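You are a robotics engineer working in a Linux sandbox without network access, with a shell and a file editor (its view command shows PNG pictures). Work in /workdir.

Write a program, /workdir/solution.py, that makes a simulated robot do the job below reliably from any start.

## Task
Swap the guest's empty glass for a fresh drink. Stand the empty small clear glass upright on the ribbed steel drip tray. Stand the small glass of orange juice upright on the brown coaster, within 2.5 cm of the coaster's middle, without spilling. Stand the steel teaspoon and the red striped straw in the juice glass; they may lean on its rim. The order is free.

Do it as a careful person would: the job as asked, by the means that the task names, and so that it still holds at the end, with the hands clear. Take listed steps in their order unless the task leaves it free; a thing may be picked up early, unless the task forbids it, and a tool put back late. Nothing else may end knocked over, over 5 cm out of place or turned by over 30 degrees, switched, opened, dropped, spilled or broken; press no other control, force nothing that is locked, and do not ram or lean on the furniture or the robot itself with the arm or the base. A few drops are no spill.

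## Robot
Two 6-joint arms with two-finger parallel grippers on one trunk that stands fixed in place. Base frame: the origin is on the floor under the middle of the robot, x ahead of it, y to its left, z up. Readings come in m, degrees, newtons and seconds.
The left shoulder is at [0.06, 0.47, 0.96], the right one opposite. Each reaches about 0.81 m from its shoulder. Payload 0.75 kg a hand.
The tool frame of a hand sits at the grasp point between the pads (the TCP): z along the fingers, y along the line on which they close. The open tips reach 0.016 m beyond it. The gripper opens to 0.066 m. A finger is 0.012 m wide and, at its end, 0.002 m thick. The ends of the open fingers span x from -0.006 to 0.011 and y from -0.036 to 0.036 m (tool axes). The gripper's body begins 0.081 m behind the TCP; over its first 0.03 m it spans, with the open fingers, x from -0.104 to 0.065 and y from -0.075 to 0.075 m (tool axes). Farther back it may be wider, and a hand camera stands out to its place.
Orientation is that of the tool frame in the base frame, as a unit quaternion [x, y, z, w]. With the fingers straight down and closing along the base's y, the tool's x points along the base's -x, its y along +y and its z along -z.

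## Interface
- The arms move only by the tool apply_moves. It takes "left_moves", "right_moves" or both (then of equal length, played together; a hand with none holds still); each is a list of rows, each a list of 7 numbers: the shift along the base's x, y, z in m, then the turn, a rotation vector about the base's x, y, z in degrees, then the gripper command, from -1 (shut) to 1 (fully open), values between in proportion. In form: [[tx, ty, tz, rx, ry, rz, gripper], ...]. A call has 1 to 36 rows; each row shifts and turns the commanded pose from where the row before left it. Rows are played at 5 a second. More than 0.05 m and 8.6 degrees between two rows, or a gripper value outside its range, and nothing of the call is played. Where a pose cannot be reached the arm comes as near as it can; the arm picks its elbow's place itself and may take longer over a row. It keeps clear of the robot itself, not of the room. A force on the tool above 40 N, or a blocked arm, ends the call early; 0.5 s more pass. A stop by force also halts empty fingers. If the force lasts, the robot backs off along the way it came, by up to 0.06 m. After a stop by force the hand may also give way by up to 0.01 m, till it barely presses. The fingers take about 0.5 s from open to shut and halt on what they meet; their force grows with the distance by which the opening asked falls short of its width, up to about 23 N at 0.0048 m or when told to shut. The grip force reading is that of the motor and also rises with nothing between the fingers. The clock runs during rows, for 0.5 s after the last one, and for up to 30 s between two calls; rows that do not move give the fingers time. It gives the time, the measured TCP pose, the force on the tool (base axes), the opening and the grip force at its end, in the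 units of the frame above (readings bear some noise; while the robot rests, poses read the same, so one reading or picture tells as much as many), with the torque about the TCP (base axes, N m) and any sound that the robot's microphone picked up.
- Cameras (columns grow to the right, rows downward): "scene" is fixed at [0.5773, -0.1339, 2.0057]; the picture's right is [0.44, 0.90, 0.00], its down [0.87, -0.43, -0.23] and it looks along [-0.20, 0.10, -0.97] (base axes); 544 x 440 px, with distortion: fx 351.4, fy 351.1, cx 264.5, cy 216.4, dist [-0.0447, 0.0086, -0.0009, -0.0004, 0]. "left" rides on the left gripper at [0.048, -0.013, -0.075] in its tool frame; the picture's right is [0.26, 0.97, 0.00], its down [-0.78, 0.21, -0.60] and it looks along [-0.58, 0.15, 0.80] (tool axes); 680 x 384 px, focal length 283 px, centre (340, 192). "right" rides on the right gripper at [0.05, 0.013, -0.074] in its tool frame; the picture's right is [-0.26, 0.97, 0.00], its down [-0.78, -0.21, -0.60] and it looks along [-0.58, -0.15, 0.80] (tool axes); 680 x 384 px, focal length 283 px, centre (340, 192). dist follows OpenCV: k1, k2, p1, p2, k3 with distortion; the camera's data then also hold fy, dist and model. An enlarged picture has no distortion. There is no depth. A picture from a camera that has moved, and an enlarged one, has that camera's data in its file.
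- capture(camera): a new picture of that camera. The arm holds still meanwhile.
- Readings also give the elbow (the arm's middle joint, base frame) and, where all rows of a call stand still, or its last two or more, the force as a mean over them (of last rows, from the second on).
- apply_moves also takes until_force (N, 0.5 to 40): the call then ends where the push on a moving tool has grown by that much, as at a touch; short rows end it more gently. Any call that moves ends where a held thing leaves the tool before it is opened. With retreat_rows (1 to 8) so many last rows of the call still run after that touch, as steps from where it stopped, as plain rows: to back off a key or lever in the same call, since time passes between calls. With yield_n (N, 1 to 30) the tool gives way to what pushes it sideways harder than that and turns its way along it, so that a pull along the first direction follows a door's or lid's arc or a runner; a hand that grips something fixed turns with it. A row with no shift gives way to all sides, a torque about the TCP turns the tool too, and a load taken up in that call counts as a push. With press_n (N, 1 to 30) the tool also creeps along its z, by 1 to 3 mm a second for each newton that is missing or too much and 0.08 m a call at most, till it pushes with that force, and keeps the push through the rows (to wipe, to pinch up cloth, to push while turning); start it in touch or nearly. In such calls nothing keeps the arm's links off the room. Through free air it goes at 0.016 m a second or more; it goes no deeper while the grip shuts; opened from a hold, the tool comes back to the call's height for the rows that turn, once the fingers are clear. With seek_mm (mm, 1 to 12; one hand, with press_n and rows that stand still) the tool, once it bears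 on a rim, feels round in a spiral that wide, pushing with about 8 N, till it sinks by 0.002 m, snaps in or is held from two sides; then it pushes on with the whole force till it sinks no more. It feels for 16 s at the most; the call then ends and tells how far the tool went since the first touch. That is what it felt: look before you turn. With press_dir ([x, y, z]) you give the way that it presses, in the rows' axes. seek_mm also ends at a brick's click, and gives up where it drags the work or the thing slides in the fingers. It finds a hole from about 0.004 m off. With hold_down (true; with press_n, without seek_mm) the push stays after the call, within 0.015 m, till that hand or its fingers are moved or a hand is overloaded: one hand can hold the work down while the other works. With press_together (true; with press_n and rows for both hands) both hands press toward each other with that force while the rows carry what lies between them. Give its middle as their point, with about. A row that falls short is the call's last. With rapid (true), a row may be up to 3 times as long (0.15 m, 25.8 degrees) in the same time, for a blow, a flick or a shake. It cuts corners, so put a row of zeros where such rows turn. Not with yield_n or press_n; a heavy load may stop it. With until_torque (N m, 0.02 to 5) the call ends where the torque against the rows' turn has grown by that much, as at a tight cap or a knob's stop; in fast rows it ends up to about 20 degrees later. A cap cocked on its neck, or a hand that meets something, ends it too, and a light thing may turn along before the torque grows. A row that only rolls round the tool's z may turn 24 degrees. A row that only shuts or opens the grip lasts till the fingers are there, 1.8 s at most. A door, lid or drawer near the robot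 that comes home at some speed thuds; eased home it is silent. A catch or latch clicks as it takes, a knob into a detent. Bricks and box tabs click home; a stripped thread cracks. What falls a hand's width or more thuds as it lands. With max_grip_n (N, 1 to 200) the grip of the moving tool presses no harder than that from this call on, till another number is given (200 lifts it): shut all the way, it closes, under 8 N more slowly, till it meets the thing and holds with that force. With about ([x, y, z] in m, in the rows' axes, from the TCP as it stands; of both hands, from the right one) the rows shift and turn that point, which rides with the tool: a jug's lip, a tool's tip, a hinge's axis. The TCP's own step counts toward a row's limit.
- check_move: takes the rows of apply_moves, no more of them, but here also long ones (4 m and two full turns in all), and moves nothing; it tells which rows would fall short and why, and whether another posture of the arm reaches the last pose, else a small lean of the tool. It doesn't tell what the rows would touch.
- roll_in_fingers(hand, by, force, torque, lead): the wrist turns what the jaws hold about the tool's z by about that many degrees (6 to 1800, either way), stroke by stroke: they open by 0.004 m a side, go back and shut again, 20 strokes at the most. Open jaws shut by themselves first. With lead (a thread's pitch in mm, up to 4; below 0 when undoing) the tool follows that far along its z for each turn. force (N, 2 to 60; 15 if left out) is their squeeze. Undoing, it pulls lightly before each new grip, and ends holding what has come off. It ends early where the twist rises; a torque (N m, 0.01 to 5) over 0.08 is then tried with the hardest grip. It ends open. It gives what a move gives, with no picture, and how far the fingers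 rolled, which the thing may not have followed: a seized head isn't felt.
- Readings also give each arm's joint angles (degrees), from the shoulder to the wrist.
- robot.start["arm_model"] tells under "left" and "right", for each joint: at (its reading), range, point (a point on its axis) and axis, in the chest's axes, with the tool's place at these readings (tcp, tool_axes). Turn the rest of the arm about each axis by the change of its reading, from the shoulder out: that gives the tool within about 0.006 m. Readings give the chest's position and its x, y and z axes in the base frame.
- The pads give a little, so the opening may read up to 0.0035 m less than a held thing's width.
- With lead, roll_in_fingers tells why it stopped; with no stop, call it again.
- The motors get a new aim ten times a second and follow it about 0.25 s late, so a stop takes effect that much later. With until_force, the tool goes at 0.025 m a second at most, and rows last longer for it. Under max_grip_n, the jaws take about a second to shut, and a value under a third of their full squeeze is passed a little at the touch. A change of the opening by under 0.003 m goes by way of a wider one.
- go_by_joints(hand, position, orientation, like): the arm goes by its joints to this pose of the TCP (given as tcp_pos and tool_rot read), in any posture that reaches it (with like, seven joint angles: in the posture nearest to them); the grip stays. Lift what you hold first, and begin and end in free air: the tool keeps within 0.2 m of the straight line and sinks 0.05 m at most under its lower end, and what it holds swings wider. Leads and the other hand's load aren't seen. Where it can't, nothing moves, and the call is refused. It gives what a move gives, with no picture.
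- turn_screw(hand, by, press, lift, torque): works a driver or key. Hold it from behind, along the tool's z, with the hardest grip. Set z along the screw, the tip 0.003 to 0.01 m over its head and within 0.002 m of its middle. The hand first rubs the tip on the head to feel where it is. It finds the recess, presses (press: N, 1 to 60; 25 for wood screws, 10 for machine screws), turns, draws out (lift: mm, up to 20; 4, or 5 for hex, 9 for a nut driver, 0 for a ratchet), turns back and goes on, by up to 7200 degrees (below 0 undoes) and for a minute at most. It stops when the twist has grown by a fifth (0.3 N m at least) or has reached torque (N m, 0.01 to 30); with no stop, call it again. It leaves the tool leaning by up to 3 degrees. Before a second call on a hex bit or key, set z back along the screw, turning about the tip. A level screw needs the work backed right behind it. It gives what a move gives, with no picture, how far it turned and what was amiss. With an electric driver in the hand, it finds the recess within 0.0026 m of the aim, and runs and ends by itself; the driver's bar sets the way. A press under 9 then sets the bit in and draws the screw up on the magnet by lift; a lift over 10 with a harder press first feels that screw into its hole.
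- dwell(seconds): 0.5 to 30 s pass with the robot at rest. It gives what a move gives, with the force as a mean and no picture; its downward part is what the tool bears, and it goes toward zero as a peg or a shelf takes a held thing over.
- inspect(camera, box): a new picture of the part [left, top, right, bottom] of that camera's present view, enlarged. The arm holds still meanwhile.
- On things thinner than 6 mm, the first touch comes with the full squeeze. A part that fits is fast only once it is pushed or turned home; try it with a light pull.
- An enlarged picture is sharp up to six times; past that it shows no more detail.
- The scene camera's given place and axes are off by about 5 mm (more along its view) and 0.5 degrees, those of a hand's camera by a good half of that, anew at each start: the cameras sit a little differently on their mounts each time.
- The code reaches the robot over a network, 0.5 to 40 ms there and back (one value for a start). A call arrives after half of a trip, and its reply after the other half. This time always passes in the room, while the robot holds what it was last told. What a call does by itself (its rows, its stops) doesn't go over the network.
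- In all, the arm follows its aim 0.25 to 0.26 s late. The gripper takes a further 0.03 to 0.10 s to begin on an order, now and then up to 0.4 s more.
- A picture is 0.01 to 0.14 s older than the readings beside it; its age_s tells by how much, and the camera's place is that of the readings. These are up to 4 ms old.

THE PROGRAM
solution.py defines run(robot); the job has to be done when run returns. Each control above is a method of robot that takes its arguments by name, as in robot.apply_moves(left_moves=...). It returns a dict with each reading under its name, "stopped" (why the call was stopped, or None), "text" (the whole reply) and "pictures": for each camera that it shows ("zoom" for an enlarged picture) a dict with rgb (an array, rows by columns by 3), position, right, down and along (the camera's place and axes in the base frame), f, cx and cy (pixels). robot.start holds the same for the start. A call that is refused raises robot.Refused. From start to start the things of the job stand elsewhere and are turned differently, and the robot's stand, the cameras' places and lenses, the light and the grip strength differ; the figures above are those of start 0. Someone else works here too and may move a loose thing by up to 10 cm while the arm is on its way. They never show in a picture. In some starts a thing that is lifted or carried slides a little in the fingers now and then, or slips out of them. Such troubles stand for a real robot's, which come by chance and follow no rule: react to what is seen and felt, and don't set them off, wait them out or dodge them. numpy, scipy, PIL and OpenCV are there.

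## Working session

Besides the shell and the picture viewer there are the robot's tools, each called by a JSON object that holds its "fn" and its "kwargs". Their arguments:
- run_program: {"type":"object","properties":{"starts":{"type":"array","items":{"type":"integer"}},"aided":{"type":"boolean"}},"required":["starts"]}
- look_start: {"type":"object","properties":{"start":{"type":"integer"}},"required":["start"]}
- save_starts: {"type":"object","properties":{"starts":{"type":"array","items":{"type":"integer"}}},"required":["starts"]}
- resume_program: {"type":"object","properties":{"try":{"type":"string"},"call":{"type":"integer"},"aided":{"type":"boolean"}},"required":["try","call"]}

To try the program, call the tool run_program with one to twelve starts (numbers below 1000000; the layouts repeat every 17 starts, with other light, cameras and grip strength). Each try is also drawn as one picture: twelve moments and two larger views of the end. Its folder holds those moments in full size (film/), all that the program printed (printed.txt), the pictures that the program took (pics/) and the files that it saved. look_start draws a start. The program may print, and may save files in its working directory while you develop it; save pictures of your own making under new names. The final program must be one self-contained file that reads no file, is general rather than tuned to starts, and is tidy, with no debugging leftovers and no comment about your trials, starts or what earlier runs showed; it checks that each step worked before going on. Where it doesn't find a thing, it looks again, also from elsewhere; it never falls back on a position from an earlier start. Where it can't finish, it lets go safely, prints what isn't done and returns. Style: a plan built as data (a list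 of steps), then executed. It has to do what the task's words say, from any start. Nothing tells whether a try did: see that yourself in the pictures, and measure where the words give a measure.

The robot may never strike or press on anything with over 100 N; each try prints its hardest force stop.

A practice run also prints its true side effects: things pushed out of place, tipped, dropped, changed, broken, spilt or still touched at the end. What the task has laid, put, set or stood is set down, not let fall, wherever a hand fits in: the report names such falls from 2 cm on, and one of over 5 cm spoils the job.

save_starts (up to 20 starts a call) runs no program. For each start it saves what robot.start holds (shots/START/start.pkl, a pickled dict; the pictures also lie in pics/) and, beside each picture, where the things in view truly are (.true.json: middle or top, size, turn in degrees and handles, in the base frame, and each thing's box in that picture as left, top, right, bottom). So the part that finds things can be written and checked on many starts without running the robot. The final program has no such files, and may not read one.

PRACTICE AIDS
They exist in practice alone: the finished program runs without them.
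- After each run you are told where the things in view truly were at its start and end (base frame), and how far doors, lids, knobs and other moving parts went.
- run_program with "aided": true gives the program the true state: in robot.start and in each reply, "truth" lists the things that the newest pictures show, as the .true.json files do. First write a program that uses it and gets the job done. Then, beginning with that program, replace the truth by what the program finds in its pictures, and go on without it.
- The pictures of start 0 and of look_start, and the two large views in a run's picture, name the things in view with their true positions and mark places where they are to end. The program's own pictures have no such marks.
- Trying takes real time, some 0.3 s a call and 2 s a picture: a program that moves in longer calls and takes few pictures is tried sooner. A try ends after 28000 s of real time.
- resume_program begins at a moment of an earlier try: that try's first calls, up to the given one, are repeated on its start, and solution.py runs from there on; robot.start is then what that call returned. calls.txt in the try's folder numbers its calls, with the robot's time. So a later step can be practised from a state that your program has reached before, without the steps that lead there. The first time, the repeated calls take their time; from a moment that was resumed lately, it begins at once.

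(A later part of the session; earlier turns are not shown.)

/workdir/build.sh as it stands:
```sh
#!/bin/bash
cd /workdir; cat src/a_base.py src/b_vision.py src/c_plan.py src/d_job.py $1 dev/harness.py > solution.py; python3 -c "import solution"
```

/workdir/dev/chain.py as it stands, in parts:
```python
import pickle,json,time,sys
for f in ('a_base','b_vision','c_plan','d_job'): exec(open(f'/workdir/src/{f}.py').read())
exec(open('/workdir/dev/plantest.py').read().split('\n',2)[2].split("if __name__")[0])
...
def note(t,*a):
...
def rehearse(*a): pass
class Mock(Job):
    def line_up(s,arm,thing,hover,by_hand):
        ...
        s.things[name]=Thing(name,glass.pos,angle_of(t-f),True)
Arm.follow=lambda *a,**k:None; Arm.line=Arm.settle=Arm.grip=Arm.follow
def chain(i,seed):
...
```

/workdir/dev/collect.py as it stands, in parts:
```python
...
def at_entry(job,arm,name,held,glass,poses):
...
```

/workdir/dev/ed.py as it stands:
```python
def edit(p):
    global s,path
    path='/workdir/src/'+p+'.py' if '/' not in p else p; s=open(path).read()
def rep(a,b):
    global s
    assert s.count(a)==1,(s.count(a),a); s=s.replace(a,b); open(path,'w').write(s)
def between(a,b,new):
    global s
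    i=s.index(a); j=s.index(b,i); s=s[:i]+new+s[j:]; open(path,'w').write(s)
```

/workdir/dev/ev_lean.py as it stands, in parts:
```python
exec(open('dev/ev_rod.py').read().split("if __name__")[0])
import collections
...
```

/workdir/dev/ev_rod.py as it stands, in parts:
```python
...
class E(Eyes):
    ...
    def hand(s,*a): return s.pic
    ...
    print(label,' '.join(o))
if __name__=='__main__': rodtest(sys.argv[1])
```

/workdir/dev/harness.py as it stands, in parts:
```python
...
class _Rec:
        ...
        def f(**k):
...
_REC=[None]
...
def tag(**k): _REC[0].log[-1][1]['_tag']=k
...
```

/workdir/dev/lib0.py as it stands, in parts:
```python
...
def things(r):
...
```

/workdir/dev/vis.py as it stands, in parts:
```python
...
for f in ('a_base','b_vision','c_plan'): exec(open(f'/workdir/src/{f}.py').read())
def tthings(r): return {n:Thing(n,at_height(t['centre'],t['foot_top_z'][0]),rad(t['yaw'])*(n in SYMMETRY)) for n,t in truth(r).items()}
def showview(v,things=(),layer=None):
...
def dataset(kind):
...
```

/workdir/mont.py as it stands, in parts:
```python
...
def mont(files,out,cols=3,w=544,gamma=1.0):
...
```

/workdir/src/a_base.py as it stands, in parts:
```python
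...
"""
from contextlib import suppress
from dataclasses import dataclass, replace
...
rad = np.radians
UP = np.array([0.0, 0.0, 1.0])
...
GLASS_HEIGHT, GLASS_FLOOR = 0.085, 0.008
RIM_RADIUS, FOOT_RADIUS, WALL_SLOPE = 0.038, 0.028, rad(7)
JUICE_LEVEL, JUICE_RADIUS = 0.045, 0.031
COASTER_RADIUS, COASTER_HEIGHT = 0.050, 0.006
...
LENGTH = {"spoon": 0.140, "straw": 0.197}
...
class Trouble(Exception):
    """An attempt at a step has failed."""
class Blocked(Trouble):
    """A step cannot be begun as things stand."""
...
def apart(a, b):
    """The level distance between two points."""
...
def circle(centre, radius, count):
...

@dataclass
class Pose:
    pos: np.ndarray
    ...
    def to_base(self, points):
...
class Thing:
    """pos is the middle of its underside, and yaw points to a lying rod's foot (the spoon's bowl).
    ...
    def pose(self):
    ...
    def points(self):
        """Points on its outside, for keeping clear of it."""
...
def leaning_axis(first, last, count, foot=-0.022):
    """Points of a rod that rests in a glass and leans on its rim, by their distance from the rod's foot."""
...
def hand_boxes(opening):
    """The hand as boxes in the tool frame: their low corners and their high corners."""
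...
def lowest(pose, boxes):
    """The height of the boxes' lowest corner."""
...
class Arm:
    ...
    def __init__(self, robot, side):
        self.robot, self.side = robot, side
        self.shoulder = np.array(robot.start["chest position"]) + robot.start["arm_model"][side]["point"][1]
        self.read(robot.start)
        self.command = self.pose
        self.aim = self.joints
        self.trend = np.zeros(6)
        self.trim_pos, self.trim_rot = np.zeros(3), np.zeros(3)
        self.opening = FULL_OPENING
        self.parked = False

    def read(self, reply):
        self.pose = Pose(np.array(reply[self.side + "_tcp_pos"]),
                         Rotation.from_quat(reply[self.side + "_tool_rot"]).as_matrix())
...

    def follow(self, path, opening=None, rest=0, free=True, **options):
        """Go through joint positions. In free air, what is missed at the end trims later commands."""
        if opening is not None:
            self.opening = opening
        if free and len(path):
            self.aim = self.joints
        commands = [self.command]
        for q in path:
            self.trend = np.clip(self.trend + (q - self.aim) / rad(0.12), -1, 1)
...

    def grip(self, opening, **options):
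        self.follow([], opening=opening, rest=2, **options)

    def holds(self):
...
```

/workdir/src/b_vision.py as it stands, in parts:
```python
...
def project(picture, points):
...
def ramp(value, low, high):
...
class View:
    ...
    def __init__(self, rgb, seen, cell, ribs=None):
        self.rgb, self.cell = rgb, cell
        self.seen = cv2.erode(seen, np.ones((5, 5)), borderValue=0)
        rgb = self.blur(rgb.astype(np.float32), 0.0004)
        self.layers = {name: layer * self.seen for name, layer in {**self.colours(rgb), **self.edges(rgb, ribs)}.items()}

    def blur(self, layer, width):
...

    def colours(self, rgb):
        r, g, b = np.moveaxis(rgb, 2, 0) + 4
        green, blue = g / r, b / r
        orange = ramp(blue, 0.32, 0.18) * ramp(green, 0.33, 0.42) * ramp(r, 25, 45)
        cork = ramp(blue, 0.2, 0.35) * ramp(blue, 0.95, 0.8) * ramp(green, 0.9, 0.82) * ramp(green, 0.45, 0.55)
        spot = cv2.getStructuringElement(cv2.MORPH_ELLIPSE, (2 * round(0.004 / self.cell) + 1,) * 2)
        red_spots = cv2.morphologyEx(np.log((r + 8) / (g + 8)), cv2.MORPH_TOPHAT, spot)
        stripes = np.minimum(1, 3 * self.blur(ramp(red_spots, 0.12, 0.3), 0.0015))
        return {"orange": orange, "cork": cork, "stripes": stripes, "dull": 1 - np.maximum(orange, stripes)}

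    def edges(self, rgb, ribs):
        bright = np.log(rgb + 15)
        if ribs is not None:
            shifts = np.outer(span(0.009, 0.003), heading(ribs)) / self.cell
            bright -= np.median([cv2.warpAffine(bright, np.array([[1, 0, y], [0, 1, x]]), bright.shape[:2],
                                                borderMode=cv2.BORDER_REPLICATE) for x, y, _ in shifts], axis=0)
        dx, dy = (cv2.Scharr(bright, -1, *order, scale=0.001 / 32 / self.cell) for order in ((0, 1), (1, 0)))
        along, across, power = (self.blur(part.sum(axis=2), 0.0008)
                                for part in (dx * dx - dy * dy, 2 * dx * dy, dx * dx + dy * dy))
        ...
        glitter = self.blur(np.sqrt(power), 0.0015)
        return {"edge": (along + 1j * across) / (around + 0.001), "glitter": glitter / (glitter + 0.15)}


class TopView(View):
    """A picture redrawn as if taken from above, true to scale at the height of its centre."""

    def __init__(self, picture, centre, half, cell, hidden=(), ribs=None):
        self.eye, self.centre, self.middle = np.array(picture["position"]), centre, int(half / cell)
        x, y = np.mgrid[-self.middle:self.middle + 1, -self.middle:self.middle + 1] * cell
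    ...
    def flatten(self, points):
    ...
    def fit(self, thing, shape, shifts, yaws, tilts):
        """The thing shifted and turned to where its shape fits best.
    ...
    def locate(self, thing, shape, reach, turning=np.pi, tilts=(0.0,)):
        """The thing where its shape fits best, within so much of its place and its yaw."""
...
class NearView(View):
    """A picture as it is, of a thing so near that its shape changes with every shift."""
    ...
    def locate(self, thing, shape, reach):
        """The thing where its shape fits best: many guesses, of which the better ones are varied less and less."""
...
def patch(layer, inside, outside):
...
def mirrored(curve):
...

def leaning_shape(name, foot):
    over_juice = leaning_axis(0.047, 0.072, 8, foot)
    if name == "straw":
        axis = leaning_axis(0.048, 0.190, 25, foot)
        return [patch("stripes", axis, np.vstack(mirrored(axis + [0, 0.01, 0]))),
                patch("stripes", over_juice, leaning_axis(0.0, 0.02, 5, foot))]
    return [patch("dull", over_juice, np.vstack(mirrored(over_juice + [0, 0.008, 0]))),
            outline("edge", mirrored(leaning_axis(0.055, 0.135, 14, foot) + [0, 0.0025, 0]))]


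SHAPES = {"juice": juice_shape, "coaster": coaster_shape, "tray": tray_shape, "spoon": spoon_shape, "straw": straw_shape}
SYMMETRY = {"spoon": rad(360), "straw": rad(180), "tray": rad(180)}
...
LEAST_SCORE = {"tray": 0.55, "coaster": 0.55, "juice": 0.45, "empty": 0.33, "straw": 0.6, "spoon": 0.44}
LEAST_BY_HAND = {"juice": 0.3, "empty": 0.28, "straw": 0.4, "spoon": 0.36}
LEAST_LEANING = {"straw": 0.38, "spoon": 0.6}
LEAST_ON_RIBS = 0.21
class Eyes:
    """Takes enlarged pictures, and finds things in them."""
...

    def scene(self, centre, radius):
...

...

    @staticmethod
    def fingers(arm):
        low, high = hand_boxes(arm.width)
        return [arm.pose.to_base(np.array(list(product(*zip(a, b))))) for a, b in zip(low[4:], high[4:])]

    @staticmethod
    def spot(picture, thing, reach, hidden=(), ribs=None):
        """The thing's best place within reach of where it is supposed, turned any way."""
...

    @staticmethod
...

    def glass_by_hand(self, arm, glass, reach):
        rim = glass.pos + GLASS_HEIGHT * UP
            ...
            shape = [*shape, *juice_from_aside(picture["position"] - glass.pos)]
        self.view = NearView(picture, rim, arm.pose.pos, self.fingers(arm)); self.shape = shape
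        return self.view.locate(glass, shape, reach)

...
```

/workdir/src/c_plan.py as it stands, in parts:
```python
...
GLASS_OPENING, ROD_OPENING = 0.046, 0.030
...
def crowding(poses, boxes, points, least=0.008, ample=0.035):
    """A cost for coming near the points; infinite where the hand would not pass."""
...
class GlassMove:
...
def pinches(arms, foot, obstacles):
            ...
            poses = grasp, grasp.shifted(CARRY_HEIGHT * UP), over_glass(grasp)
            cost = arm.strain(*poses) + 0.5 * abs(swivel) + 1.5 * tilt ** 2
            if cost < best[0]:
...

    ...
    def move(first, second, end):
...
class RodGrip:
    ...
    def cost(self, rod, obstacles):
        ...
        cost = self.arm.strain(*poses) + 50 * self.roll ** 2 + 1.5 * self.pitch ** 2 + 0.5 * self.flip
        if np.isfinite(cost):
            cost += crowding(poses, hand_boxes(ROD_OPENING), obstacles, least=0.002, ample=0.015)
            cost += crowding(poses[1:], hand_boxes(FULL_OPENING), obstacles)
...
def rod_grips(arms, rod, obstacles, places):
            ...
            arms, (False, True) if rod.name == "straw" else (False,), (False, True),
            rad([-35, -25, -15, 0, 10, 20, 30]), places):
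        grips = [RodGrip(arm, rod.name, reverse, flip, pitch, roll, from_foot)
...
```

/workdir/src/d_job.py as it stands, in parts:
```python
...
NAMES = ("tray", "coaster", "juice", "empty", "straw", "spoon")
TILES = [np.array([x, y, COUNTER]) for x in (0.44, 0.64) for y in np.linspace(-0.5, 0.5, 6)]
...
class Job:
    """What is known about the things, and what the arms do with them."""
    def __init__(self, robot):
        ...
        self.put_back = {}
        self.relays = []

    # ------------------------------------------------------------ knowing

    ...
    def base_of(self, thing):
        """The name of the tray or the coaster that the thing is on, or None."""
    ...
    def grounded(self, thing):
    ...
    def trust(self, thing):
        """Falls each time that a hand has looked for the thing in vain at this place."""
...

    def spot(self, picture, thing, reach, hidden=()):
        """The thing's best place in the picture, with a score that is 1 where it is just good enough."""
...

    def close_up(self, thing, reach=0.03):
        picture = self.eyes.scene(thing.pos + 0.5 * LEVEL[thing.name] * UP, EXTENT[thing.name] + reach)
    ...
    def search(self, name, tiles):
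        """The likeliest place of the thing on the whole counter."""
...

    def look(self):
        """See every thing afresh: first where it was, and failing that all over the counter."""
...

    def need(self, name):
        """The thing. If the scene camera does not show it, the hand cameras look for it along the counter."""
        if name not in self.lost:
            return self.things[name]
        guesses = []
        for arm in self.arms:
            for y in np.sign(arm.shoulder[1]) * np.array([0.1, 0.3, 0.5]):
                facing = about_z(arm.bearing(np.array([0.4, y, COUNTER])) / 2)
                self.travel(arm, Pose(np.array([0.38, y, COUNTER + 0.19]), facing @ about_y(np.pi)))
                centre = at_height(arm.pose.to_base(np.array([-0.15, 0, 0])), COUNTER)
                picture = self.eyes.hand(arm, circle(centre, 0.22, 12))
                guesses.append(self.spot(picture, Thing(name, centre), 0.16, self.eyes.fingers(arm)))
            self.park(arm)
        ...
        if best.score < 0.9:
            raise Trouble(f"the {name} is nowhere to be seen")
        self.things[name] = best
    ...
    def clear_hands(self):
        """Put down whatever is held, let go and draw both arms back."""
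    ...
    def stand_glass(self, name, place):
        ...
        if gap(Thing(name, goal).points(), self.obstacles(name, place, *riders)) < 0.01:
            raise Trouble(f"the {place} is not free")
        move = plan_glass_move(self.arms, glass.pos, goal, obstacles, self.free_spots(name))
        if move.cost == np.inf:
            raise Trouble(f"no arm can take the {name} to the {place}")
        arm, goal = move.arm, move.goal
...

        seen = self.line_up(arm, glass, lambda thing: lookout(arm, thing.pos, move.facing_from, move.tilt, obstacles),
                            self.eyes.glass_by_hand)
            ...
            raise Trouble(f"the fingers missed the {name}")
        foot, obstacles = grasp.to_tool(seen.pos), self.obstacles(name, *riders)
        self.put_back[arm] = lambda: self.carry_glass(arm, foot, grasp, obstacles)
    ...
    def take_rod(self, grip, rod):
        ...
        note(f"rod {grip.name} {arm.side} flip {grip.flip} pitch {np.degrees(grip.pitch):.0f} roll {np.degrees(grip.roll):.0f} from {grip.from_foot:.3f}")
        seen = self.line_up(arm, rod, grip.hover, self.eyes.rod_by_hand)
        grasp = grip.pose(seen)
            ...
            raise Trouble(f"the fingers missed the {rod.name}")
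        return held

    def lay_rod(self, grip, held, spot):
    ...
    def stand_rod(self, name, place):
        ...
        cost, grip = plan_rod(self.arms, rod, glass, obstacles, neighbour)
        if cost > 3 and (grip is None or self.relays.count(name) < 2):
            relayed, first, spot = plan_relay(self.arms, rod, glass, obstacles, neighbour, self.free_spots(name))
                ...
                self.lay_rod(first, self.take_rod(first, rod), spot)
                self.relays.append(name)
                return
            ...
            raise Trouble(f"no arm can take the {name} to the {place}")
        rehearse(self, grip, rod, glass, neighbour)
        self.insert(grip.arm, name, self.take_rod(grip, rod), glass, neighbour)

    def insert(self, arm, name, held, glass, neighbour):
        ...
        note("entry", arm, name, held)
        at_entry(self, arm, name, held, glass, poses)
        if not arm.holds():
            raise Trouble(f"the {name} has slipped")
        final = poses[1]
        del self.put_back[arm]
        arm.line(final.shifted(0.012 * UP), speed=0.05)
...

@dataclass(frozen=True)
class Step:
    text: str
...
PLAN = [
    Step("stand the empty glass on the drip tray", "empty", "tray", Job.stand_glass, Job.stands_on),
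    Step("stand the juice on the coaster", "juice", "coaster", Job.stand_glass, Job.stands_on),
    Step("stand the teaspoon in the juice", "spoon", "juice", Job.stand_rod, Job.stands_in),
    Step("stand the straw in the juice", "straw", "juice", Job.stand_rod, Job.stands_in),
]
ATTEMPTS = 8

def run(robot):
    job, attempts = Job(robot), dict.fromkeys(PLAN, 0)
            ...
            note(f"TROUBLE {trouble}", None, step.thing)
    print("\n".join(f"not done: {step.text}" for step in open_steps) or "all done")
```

View /tmp/a.png

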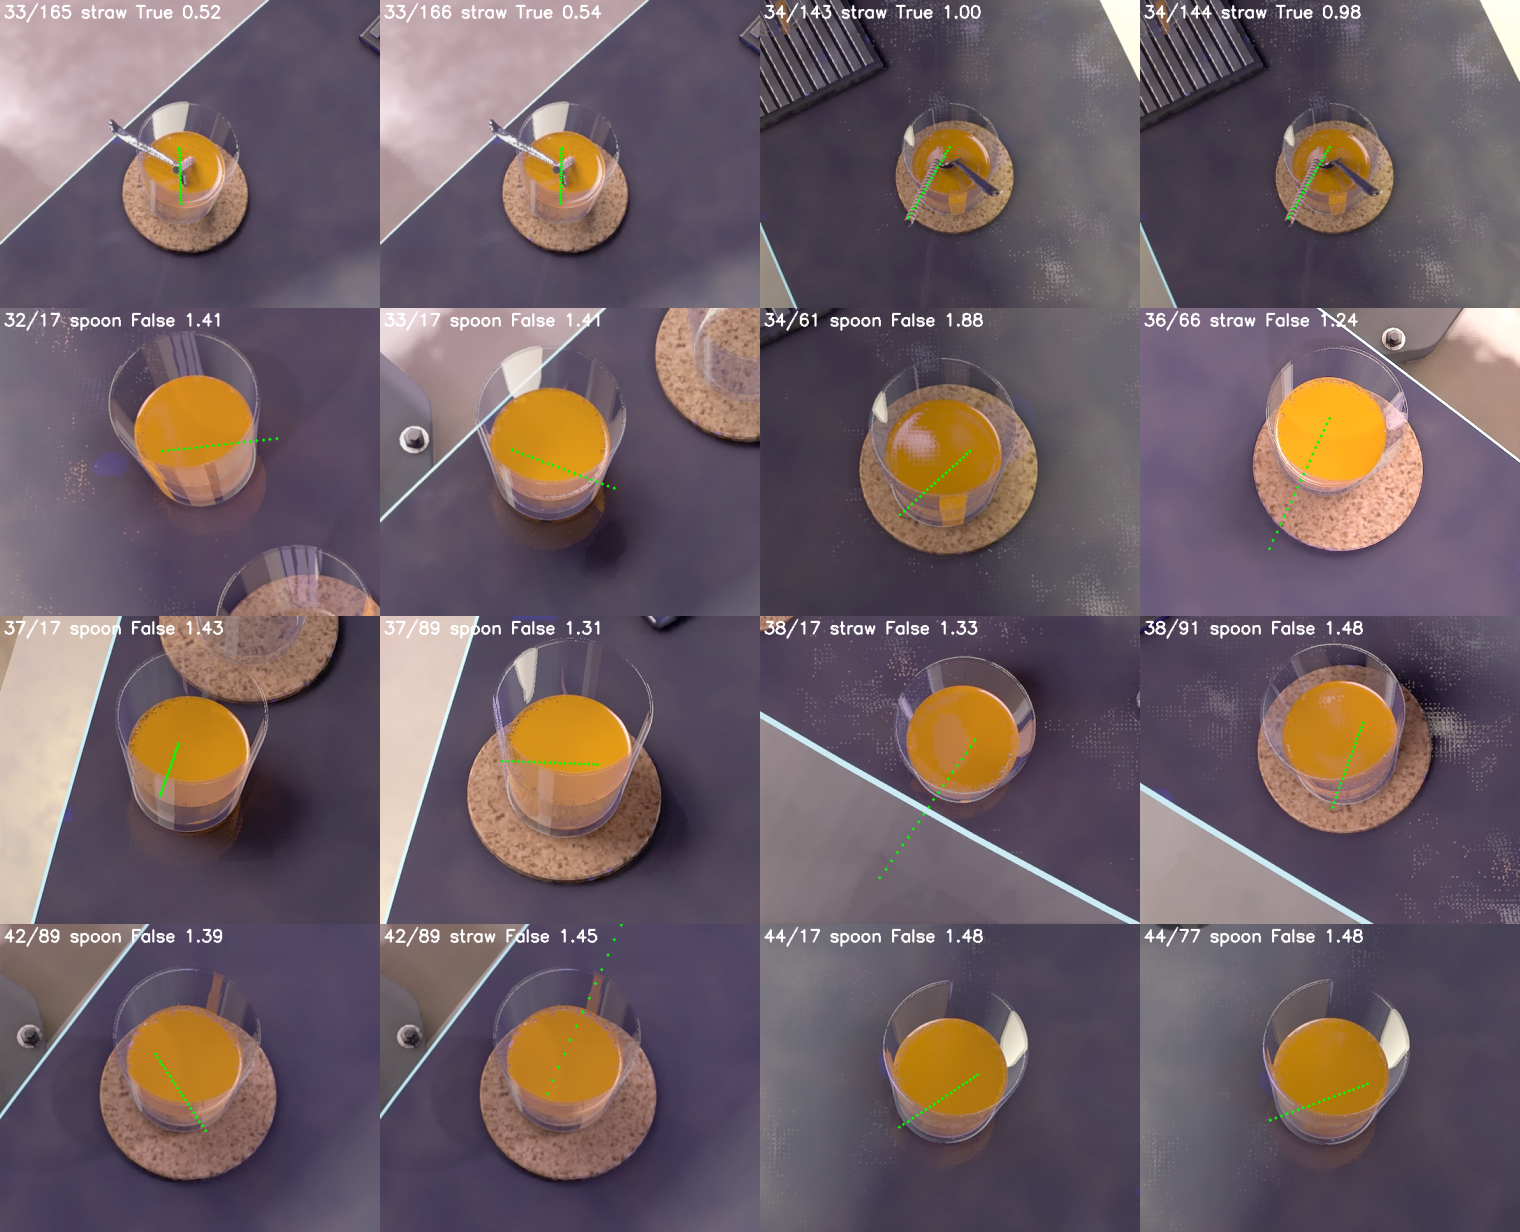

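```bash
cd /workdir; cat > /tmp/v.py <<'E'
exec(open('dev/ev_rod.py').read().split("if __name__")[0])
ims=[]
for s in dataset('entry'):
    im=bgr(s['pic'],.6); P=Pose(*s['pose']); e=P.to_base(s['held'])-s['offset']
    for u,v in project(s['pic'],np.linspace(*e,10)): cv2.circle(im,(int(u),int(v)),2,(0,255,0),-1)
    cv2.putText(im,f"{s['run'][-2:]} {s['name']}",(5,25),0,.9,(255,255,255),2); ims.append(im)
mont(ims,'/tmp/a.png',6,290)
E
python3 /tmp/v.py
```

```text
(no output)
```

View /tmp/a.png

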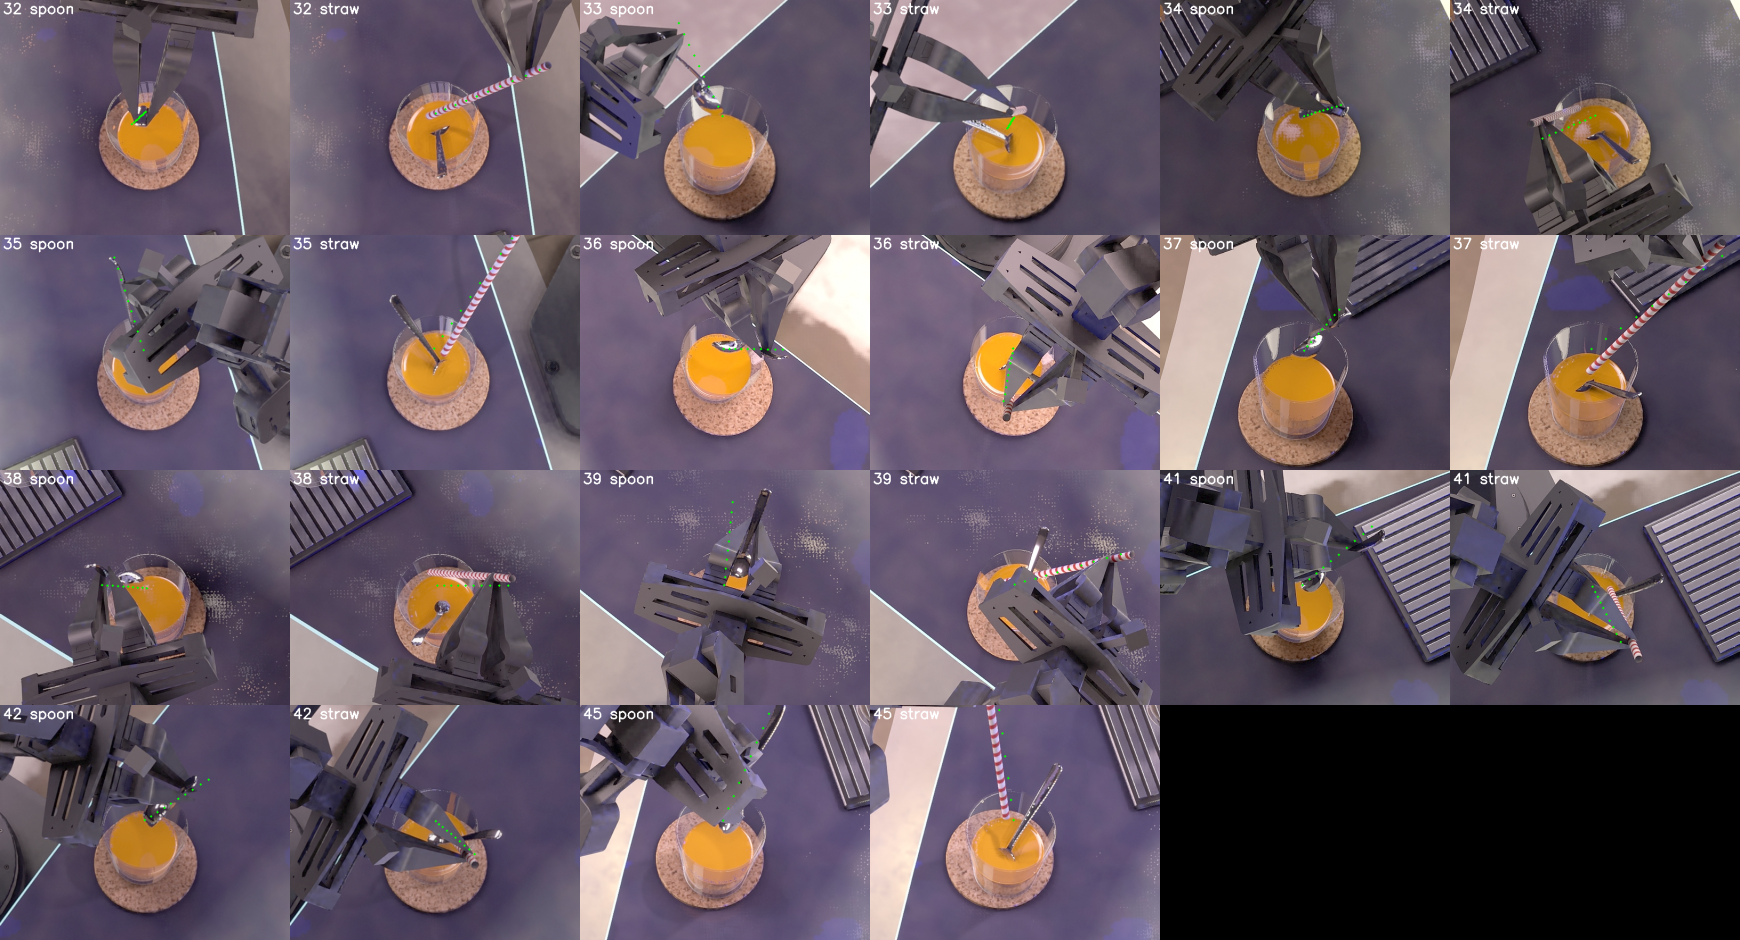

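```bash
cd /workdir; python3 - <<'E'
exec(open('/workdir/dev/ed.py').read())
edit('a_base')
rep('free=True, **options):','free=True):')
rep('''    def grip(self, opening, **options):
        self.follow([], opening=opening, rest=2, **options)''','''    def grip(self, opening):
        self.follow([], opening=opening, rest=2)''')
edit('b_vision')
rep('''        self.rgb, self.cell = rgb, cell
        self.seen = cv2.erode(seen, np.ones((5, 5)), borderValue=0)
        rgb = self.blur(rgb.astype(np.float32), 0.0004)
        self.layers = {name: layer * self.seen for name, layer in {**self.colours(rgb), **self.edges(rgb, ribs)}.items()}
''','''        self.cell, self.seen = cell, cv2.erode(seen, np.ones((5, 5)), borderValue=0)
        self.rgb = self.blur(rgb.astype(np.float32), 0.0004)
        self.layers = {name: layer * self.seen for name, layer in {**self.colours(), **self.edges(ribs)}.items()}
''')
rep('''    def colours(self, rgb):
        r, g, b = np.moveaxis(rgb, 2, 0) + 4''','''    def colours(self):
        r, g, b = np.moveaxis(self.rgb, 2, 0) + 4''')
rep(''', "stripes": stripes, "dull": 1 - np.maximum(orange, stripes)}''',''', "stripes": stripes}''')
rep('''    def edges(self, rgb, ribs):
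        bright = np.log(rgb + 15)''','''    def edges(self, ribs):
        bright = np.log(self.rgb + 15)''')
rep('''"glitter": glitter / (glitter + 0.15)}
''','''"glitter": glitter / (glitter + 0.15)}

    def compare(self, earlier):
        """Add a layer for what has changed since an earlier view of the same place."""
        change = np.log((self.rgb + 15) / (earlier.rgb + 15))
        change = abs(change - np.median(change[self.seen > 0], axis=0)).max(axis=2)
        self.layers["new"] = self.seen * ramp(self.blur(change, 0.001), 0.08, 0.2)
''')
between('def leaning_shape','SHAPES =','''def leaning_shape(name, foot):
    """What a rod adds to the picture of the juice: from where it comes out, all along it, and up to its top."""
    length = LENGTH[name]
    stretches = [leaning_axis(*stretch, 10, foot) for stretch in ((0.048, 0.07), (0.07, length), (length - 0.03, length))]
    return [patch("new", axis, np.vstack(mirrored(axis + [0, 0.012, 0]))) for axis in stretches]


''')
between('    @staticmethod\n    def leaning','    def glass_by_hand','''    def glass_from_above(self, glass):
        return self.scene(glass.pos + GLASS_HEIGHT * UP, 0.13)

    def leaning(self, name, glass, before):
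        """The rod as it leans in the glass, told from a picture taken before it was put in; or None."""
        view, earlier = (TopView(picture, glass.pos + JUICE_LEVEL * UP, 0.17, 0.0008)
                         for picture in (self.glass_from_above(glass), before))
        view.compare(earlier)
        rod = max((view.locate(Thing(name, glass.pos, standing=True), leaning_shape(name, foot), 0.008)
                   for foot in (-0.022, -0.011, 0.0, 0.011)), key=lambda fit: fit.score)
        self.view, self.rod = view, rod
        return replace(rod, pos=glass.pos) if rod.score > LEAST_LEANING else None

''')
rep('LEAST_LEANING = {"straw": 0.38, "spoon": 0.6}','LEAST_LEANING = 0.5')
between('    @staticmethod\n    def fingers','    @staticmethod\n    def spot','''    @staticmethod
    def behind(arm, body=False):
        """The corners of the boxes that the fingers fill, or the whole hand."""
        low, high = hand_boxes(arm.width)[:, 0 if body else 4:]
        return [arm.pose.to_base(np.array(list(product(*zip(a, b))))) for a, b in zip(low, high)]

''')
s=open(path).read().replace('self.fingers(arm)','self.behind(arm)'); open(path,'w').write(s)
edit('d_job')
rep('self.eyes.fingers(arm)','self.eyes.behind(arm)')
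E
cat > dev/ev_lean.py <<'E'
exec(open('dev/ev_rod.py').read().split("if __name__")[0])
import collections
class E2(Eyes):
    def __init__(s,p): s.p=p
    def scene(s,*a): return s.p
R=collections.defaultdict(list); ims=[]
L=dataset('lean'); J=[s for s in dataset('close') if s['thing']['name']=='juice']
def st(s,n): return s['truth'][n]['foot_top_z'][1]>.97
for s in L:
    g=Thing('juice',s['glass']); n=s['name']
    bs=[b for b in J+L if b['run']==s['run'] and b['i']<s['i'] and not st(b,n)]; b=max(bs,key=lambda b:b['i'])
    if n=='spoon' and st(s,'straw'): k='spoon again'
    else: k=n
    e=E2(s['pic']); e.leaning(n,g,b['pic']); f=e.rod; R[k].append(round(f.score*100))
    if k!='spoon again' and f.score<.85:
        im=showview(e.view); im[...,1]=np.maximum(im[...,1],(e.view.layers['new'][::-1,::-1]*200).astype(np.uint8))
        for r,q,_ in (e.view.flatten(f.points())-e.view.centre)/e.view.cell: cv2.circle(im,(int(e.view.middle-q),int(e.view.middle-r)),1,(0,0,255),-1)
        cv2.putText(im,f"{s['run'][-2:]} {n} {f.score:.2f}",(5,25),0,.8,(255,255,255),2); ims.append(im)
    if k=='spoon': e.leaning('straw',g,b['pic']); R['straw on spoon'].append(round(e.rod.score*100))
for k in sorted(R): print(k,sorted(R[k]))
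if ims: mont(ims[:12],'/tmp/a.png',4,380)
E
python3 dev/ev_lean.py
```

```text
spoon [79, 79, 92, 94, 95, 95, 97, 99, 100, 100, 100, 100, 100, 100, 100]
spoon again [82, 86, 87, 90, 93, 97, 98, 99, 100, 100, 100]
straw [92, 92, 100, 100, 100, 100, 100, 100, 100, 100, 100]
straw on spoon [60, 81, 81, 84, 86, 86, 89, 95, 95, 96, 97, 99, 99, 100, 100]
```

View /tmp/a.png

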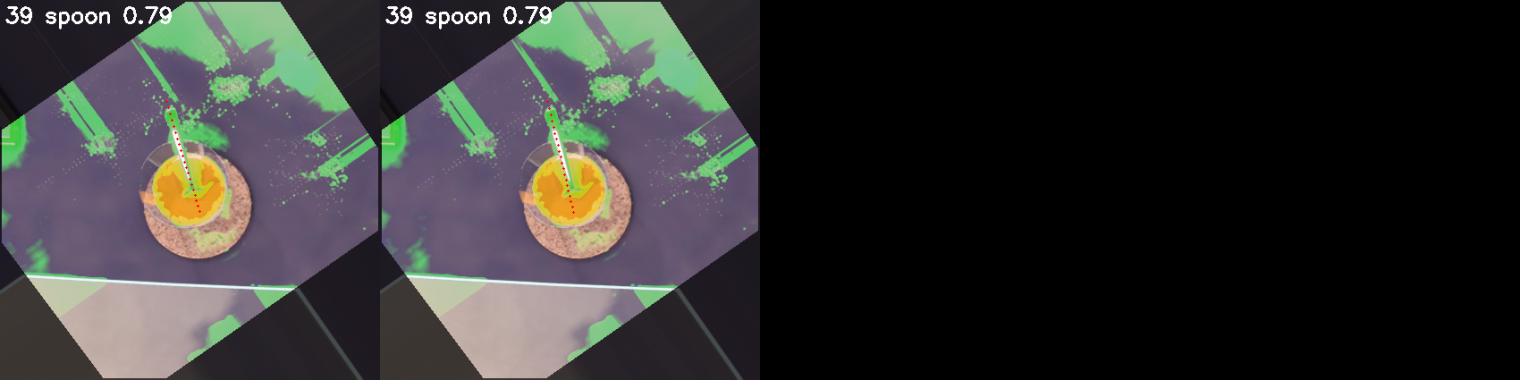

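```bash
cd /workdir; python3 - <<'E'
exec(open('/workdir/dev/ed.py').read())
edit('b_vision'); rep('LEAST_LEANING = 0.5','LEAST_LEANING = 0.62')
edit('c_plan')
rep('rad([-35, -25, -15, 0, 10, 20, 30]), places','rad([-45, -35, -25, -15, 0, 10, 20, 30, 45]), places')
rep('''        if np.isfinite(cost):
            cost += crowding(poses, hand_boxes(ROD_OPENING)''','''        if lowest(poses[0], hand_boxes(0.0)[:, :4]) < rod.pos[2] + 0.012:
            return np.inf
        if np.isfinite(cost):
            cost += 2 * (abs(self.pitch) > rad(40))
            cost += crowding(poses, hand_boxes(ROD_OPENING)''')
edit('d_job')
rep('''        self.relays = []
''','''        self.relays = []
        self.before = {}
''')
between('    def spot(self','    def close_up','''    def look_alikes(self, name):
        """What could be mistaken for a part of the thing, as sets of points to be left out of the picture."""
        others = {"spoon": ("straw", "juice", "empty", "coaster", "tray"), "empty": ("juice",)}.get(name, ())
        hidden = [self.things[other].points() for other in others if other not in self.lost]
        if name == "empty" and "coaster" not in self.lost:
            edge = circle(self.things["coaster"].pos + COASTER_HEIGHT * UP, COASTER_RADIUS, 120)
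            hidden += [circle(point, 0.001, 6) for point in edge]
        return hidden

    def spot(self, picture, thing, reach, hidden=()):
        """The thing's best place in the picture, with a score that is 1 where it is just good enough."""
        on_ribs = thing.name == "empty" and self.base_of(thing) == "tray"
        seen = self.eyes.spot(picture, thing, reach, [*hidden, *self.look_alikes(thing.name)],
                              self.things["tray"].yaw + np.pi / 2 if on_ribs else None)
        if thing.name == "empty" and "juice" not in self.lost and apart(seen.pos, self.things["juice"].pos) < 0.065:
            seen.score = 0.0
        return replace(self.grounded(seen), score=seen.score / (LEAST_ON_RIBS if on_ribs else LEAST_SCORE[thing.name]))

''')
between('    def look(self):','    def need(','''    def see_again(self, known):
        """The thing if it is still about where it was, else None."""
        if known.standing:
            return self.eyes.leaning(known.name, self.things["juice"], self.before[known.name])
        seen = self.close_up(known)
        needed = 0.85 if apart(seen.pos, known.pos) < 0.012 else 1.05
        return seen if seen.score * self.trust(seen) > needed else None

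    def look(self):
        """See every thing afresh: first where it was, and failing that all over the counter."""
        tiles = None
        for name in NAMES:
            known = self.things.get(name)
            seen = known and self.see_again(known)
            if seen is None:
                tiles = tiles or [self.eyes.scene(centre, 0.2) for centre in TILES]
                seen = self.search(name, tiles)
                seen = seen if seen.score > 1 else None
            if seen is None and known and known.standing and name not in self.lost:
                seen = replace(known, pos=self.things["juice"].pos)
            note(f"look {seen}", None, name)
            if seen is None:
                self.lost.add(name)
                continue
            self.things[name] = seen
            self.lost.discard(name)
            if name in ("coaster", "juice"):
                self.near_edge = min(self.near_edge, seen.pos[0] - FOOT_RADIUS)

''')
rep('raise Trouble(f"the {place} is not free")','raise Blocked(f"the {place} is not free")')
s=open(path).read().replace('raise Trouble(f"no arm can','raise Blocked(f"no arm can'); open(path,'w').write(s)
edit('d_job')
rep('''        rehearse(self, grip, rod, glass, neighbour)
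''','''        self.before[name] = self.eyes.glass_from_above(glass)
''')
rep('''        at_entry(self, arm, name, held, glass, poses)
''','')
rep('''        final = poses[1]
''','''        now = self.spot(self.eyes.scene(glass.pos, 0.16), glass, 0.11, self.eyes.behind(arm, body=True))
        note(f"still {now}", None, "juice")
        if now.score > 0.7 and apart(now.pos, glass.pos) > 0.012:
            raise Trouble(f"the {glass.name} has moved")
        final = poses[1]
''')
between('def run(robot):','    print("\\n"','''def attempt(job, step):
    """Try the step once. Tells whether it could be begun."""
    try:
        step.do(job, step.thing, step.place)
    except Trouble as trouble:
        print(f"{step.text}: {trouble}")
        note(f"TROUBLE {trouble}", None, step.thing)
        return not isinstance(trouble, Blocked)
    return True


def run(robot):
    job, attempts = Job(robot), dict.fromkeys(PLAN, 0)
    while True:
        job.clear_hands()
        job.look()
        open_steps = [step for step in PLAN if not step.holds(job, step.thing, step.place)]
        begun = next((step for step in open_steps if attempts[step] < ATTEMPTS and attempt(job, step)), None)
        if begun is None:
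            break
        attempts[begun] += 1
''')
E
sed -i '/self.view, self.rod = view, rod/d; /self.last = kept/d' src/b_vision.py; grep -n "self.view\|self.shape" src/b_vision.py
```

```text
323:        self.view = NearView(picture, rim, arm.pose.pos, self.behind(arm)); self.shape = shape
324:        return self.view.locate(glass, shape, reach)
```

```bash
cd /workdir; python3 - <<'E'
exec(open('/workdir/dev/ed.py').read())
edit('b_vision')
rep('''        self.view = NearView(picture, rim, arm.pose.pos, self.behind(arm)); self.shape = shape
        return self.view.locate(glass, shape, reach)''','''        return NearView(picture, rim, arm.pose.pos, self.behind(arm)).locate(glass, shape, reach)''')
edit('a_base')
rep('from contextlib','from collections import Counter\nfrom contextlib')
rep('''        self.parked = False

    def read''','''        self.parked = False
        self.failed_grips = Counter()

    def read''')
edit('c_plan')
rep('0.5 * abs(swivel) + 1.5 * tilt ** 2','0.5 * abs(swivel) + 1.5 * tilt ** 2 + 0.5 * arm.failed_grips[side, tilt]')
rep('''@dataclass
class RodGrip''','''@dataclass(frozen=True)
class RodGrip''')
rep('cost += 2 * (abs(self.pitch) > rad(40))','cost += 2 * (abs(self.pitch) > rad(40)) + 0.5 * self.arm.failed_grips[self]')
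edit('d_job')
rep('''        seen = self.line_up(arm, glass, lambda''','''        arm.failed_grips[move.side, move.tilt] += 1
        seen = self.line_up(arm, glass, lambda''')
rep('''        foot, obstacles = grasp.to_tool''','''        arm.failed_grips[move.side, move.tilt] -= 1
        foot, obstacles = grasp.to_tool''')
rep('''        seen = self.line_up(arm, rod, grip.hover''','''        arm.failed_grips[grip] += 1
        seen = self.line_up(arm, rod, grip.hover''')
rep('''        return held
''','''        arm.failed_grips[grip] -= 1
        return held
''')
rep('''        self.before = {}
''','''        self.sweeps = Counter()
        self.before = {}
''')
rep('self.relays = []','self.relays = Counter()')
rep('self.relays.count(name) < 2','self.relays[name] < 2')
rep('self.relays.append(name)','self.relays[name] += 1')
rep('''            return self.things[name]
        guesses = []
''','''            return self.things[name]
        if self.sweeps[name] == 2:
            raise Blocked(f"the {name} is nowhere to be seen")
        self.sweeps[name] += 1
        guesses = []
''')
rep('''raise Trouble(f"the {name} is nowhere to be seen")''','''raise Trouble(f"the hand cameras do not show the {name}")''')
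edit('/workdir/dev/chain.py')
rep("Arm.follow=","Eyes.glass_from_above=lambda *a:None\nArm.follow=")
E
cat > dev/log.py <<'E'
def _plain(t): return dict(name=t.name,pos=t.pos.copy(),yaw=t.yaw,standing=t.standing,score=t.score)
_close=Job.close_up
def close_up(s,thing,reach=.03):
    f=_close(s,thing,reach); tag(kind='close',thing=_plain(thing),found=_plain(f),things={n:_plain(t) for n,t in s.things.items()}); return f
Job.close_up=close_up
_hand=Eyes.hand
def hand(s,arm,points):
    p=_hand(s,arm,points); _REC[0].log[-1][1]['_arm']=(arm.side,arm.pose.pos,arm.pose.rot,arm.width); return p
Eyes.hand=hand
_rodh=Eyes.rod_by_hand
def rodh(s,arm,rod,reach):
    f=_rodh(s,arm,rod,reach); tag(kind='rod',thing=_plain(rod),found=_plain(f),reach=reach); return f
Eyes.rod_by_hand=rodh
_glh=Eyes.glass_by_hand
def glh(s,arm,g,reach):
    f=_glh(s,arm,g,reach); tag(kind='glass',thing=_plain(g),found=_plain(f),reach=reach); return f
Eyes.glass_by_hand=glh
E
./build.sh dev/log.py; export OMP_NUM_THREADS=1; python3 dev/chain.py 10 10,13 & python3 dev/chain.py 14 9,3; wait
```

```text
9 14 moved spoon [ 0.59 -0.05] -57 | empty left side 1 tilt 10 cost 0.1 | juice left side 1 tilt 28 cost 0.9 | direct 5.4 relayed 8.5 | spoon l p45 roll 7 | ins 0.1 | straw r p20  | ins 1.7 9s
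10 10 moved spoon [ 0.69 -0.1 ] -149 | empty left side 1 tilt 28 cost 0.9 | juice left side -1 tilt 44 cost 2.7 | direct inf relayed inf None | FAIL no arm can take the spoon to the juice | direct inf relayed 2.0 | straw r p-25  from 0.134 | laid [ 0.44 -0.07] -90 | straw l p30  | ins 0.4 11s
13 10 moved empty [ 0.56 -0.03] -116 | FAIL no arm can take the empty to the tray | juice right side 1 tilt 28 cost 1.0 | spoon r p20  | ins 0.6 | straw r p20  | ins 0.5 3s
3 14 moved spoon [ 0.47 -0.08] 21 | empty left side 1 tilt 10 cost 0.1 | juice left side 1 tilt 10 cost 0.1 | direct inf relayed 1.8 | spoon r p30  from 0.077 | laid [0.44 0.  ] 0 | spoon l p30  | ins 0.3 | direct inf relayed 1.1 | straw r p0  from 0.134 | laid [ 0.44 -0.1 ] -45 | straw l p30  | ins 0.1 17s
```

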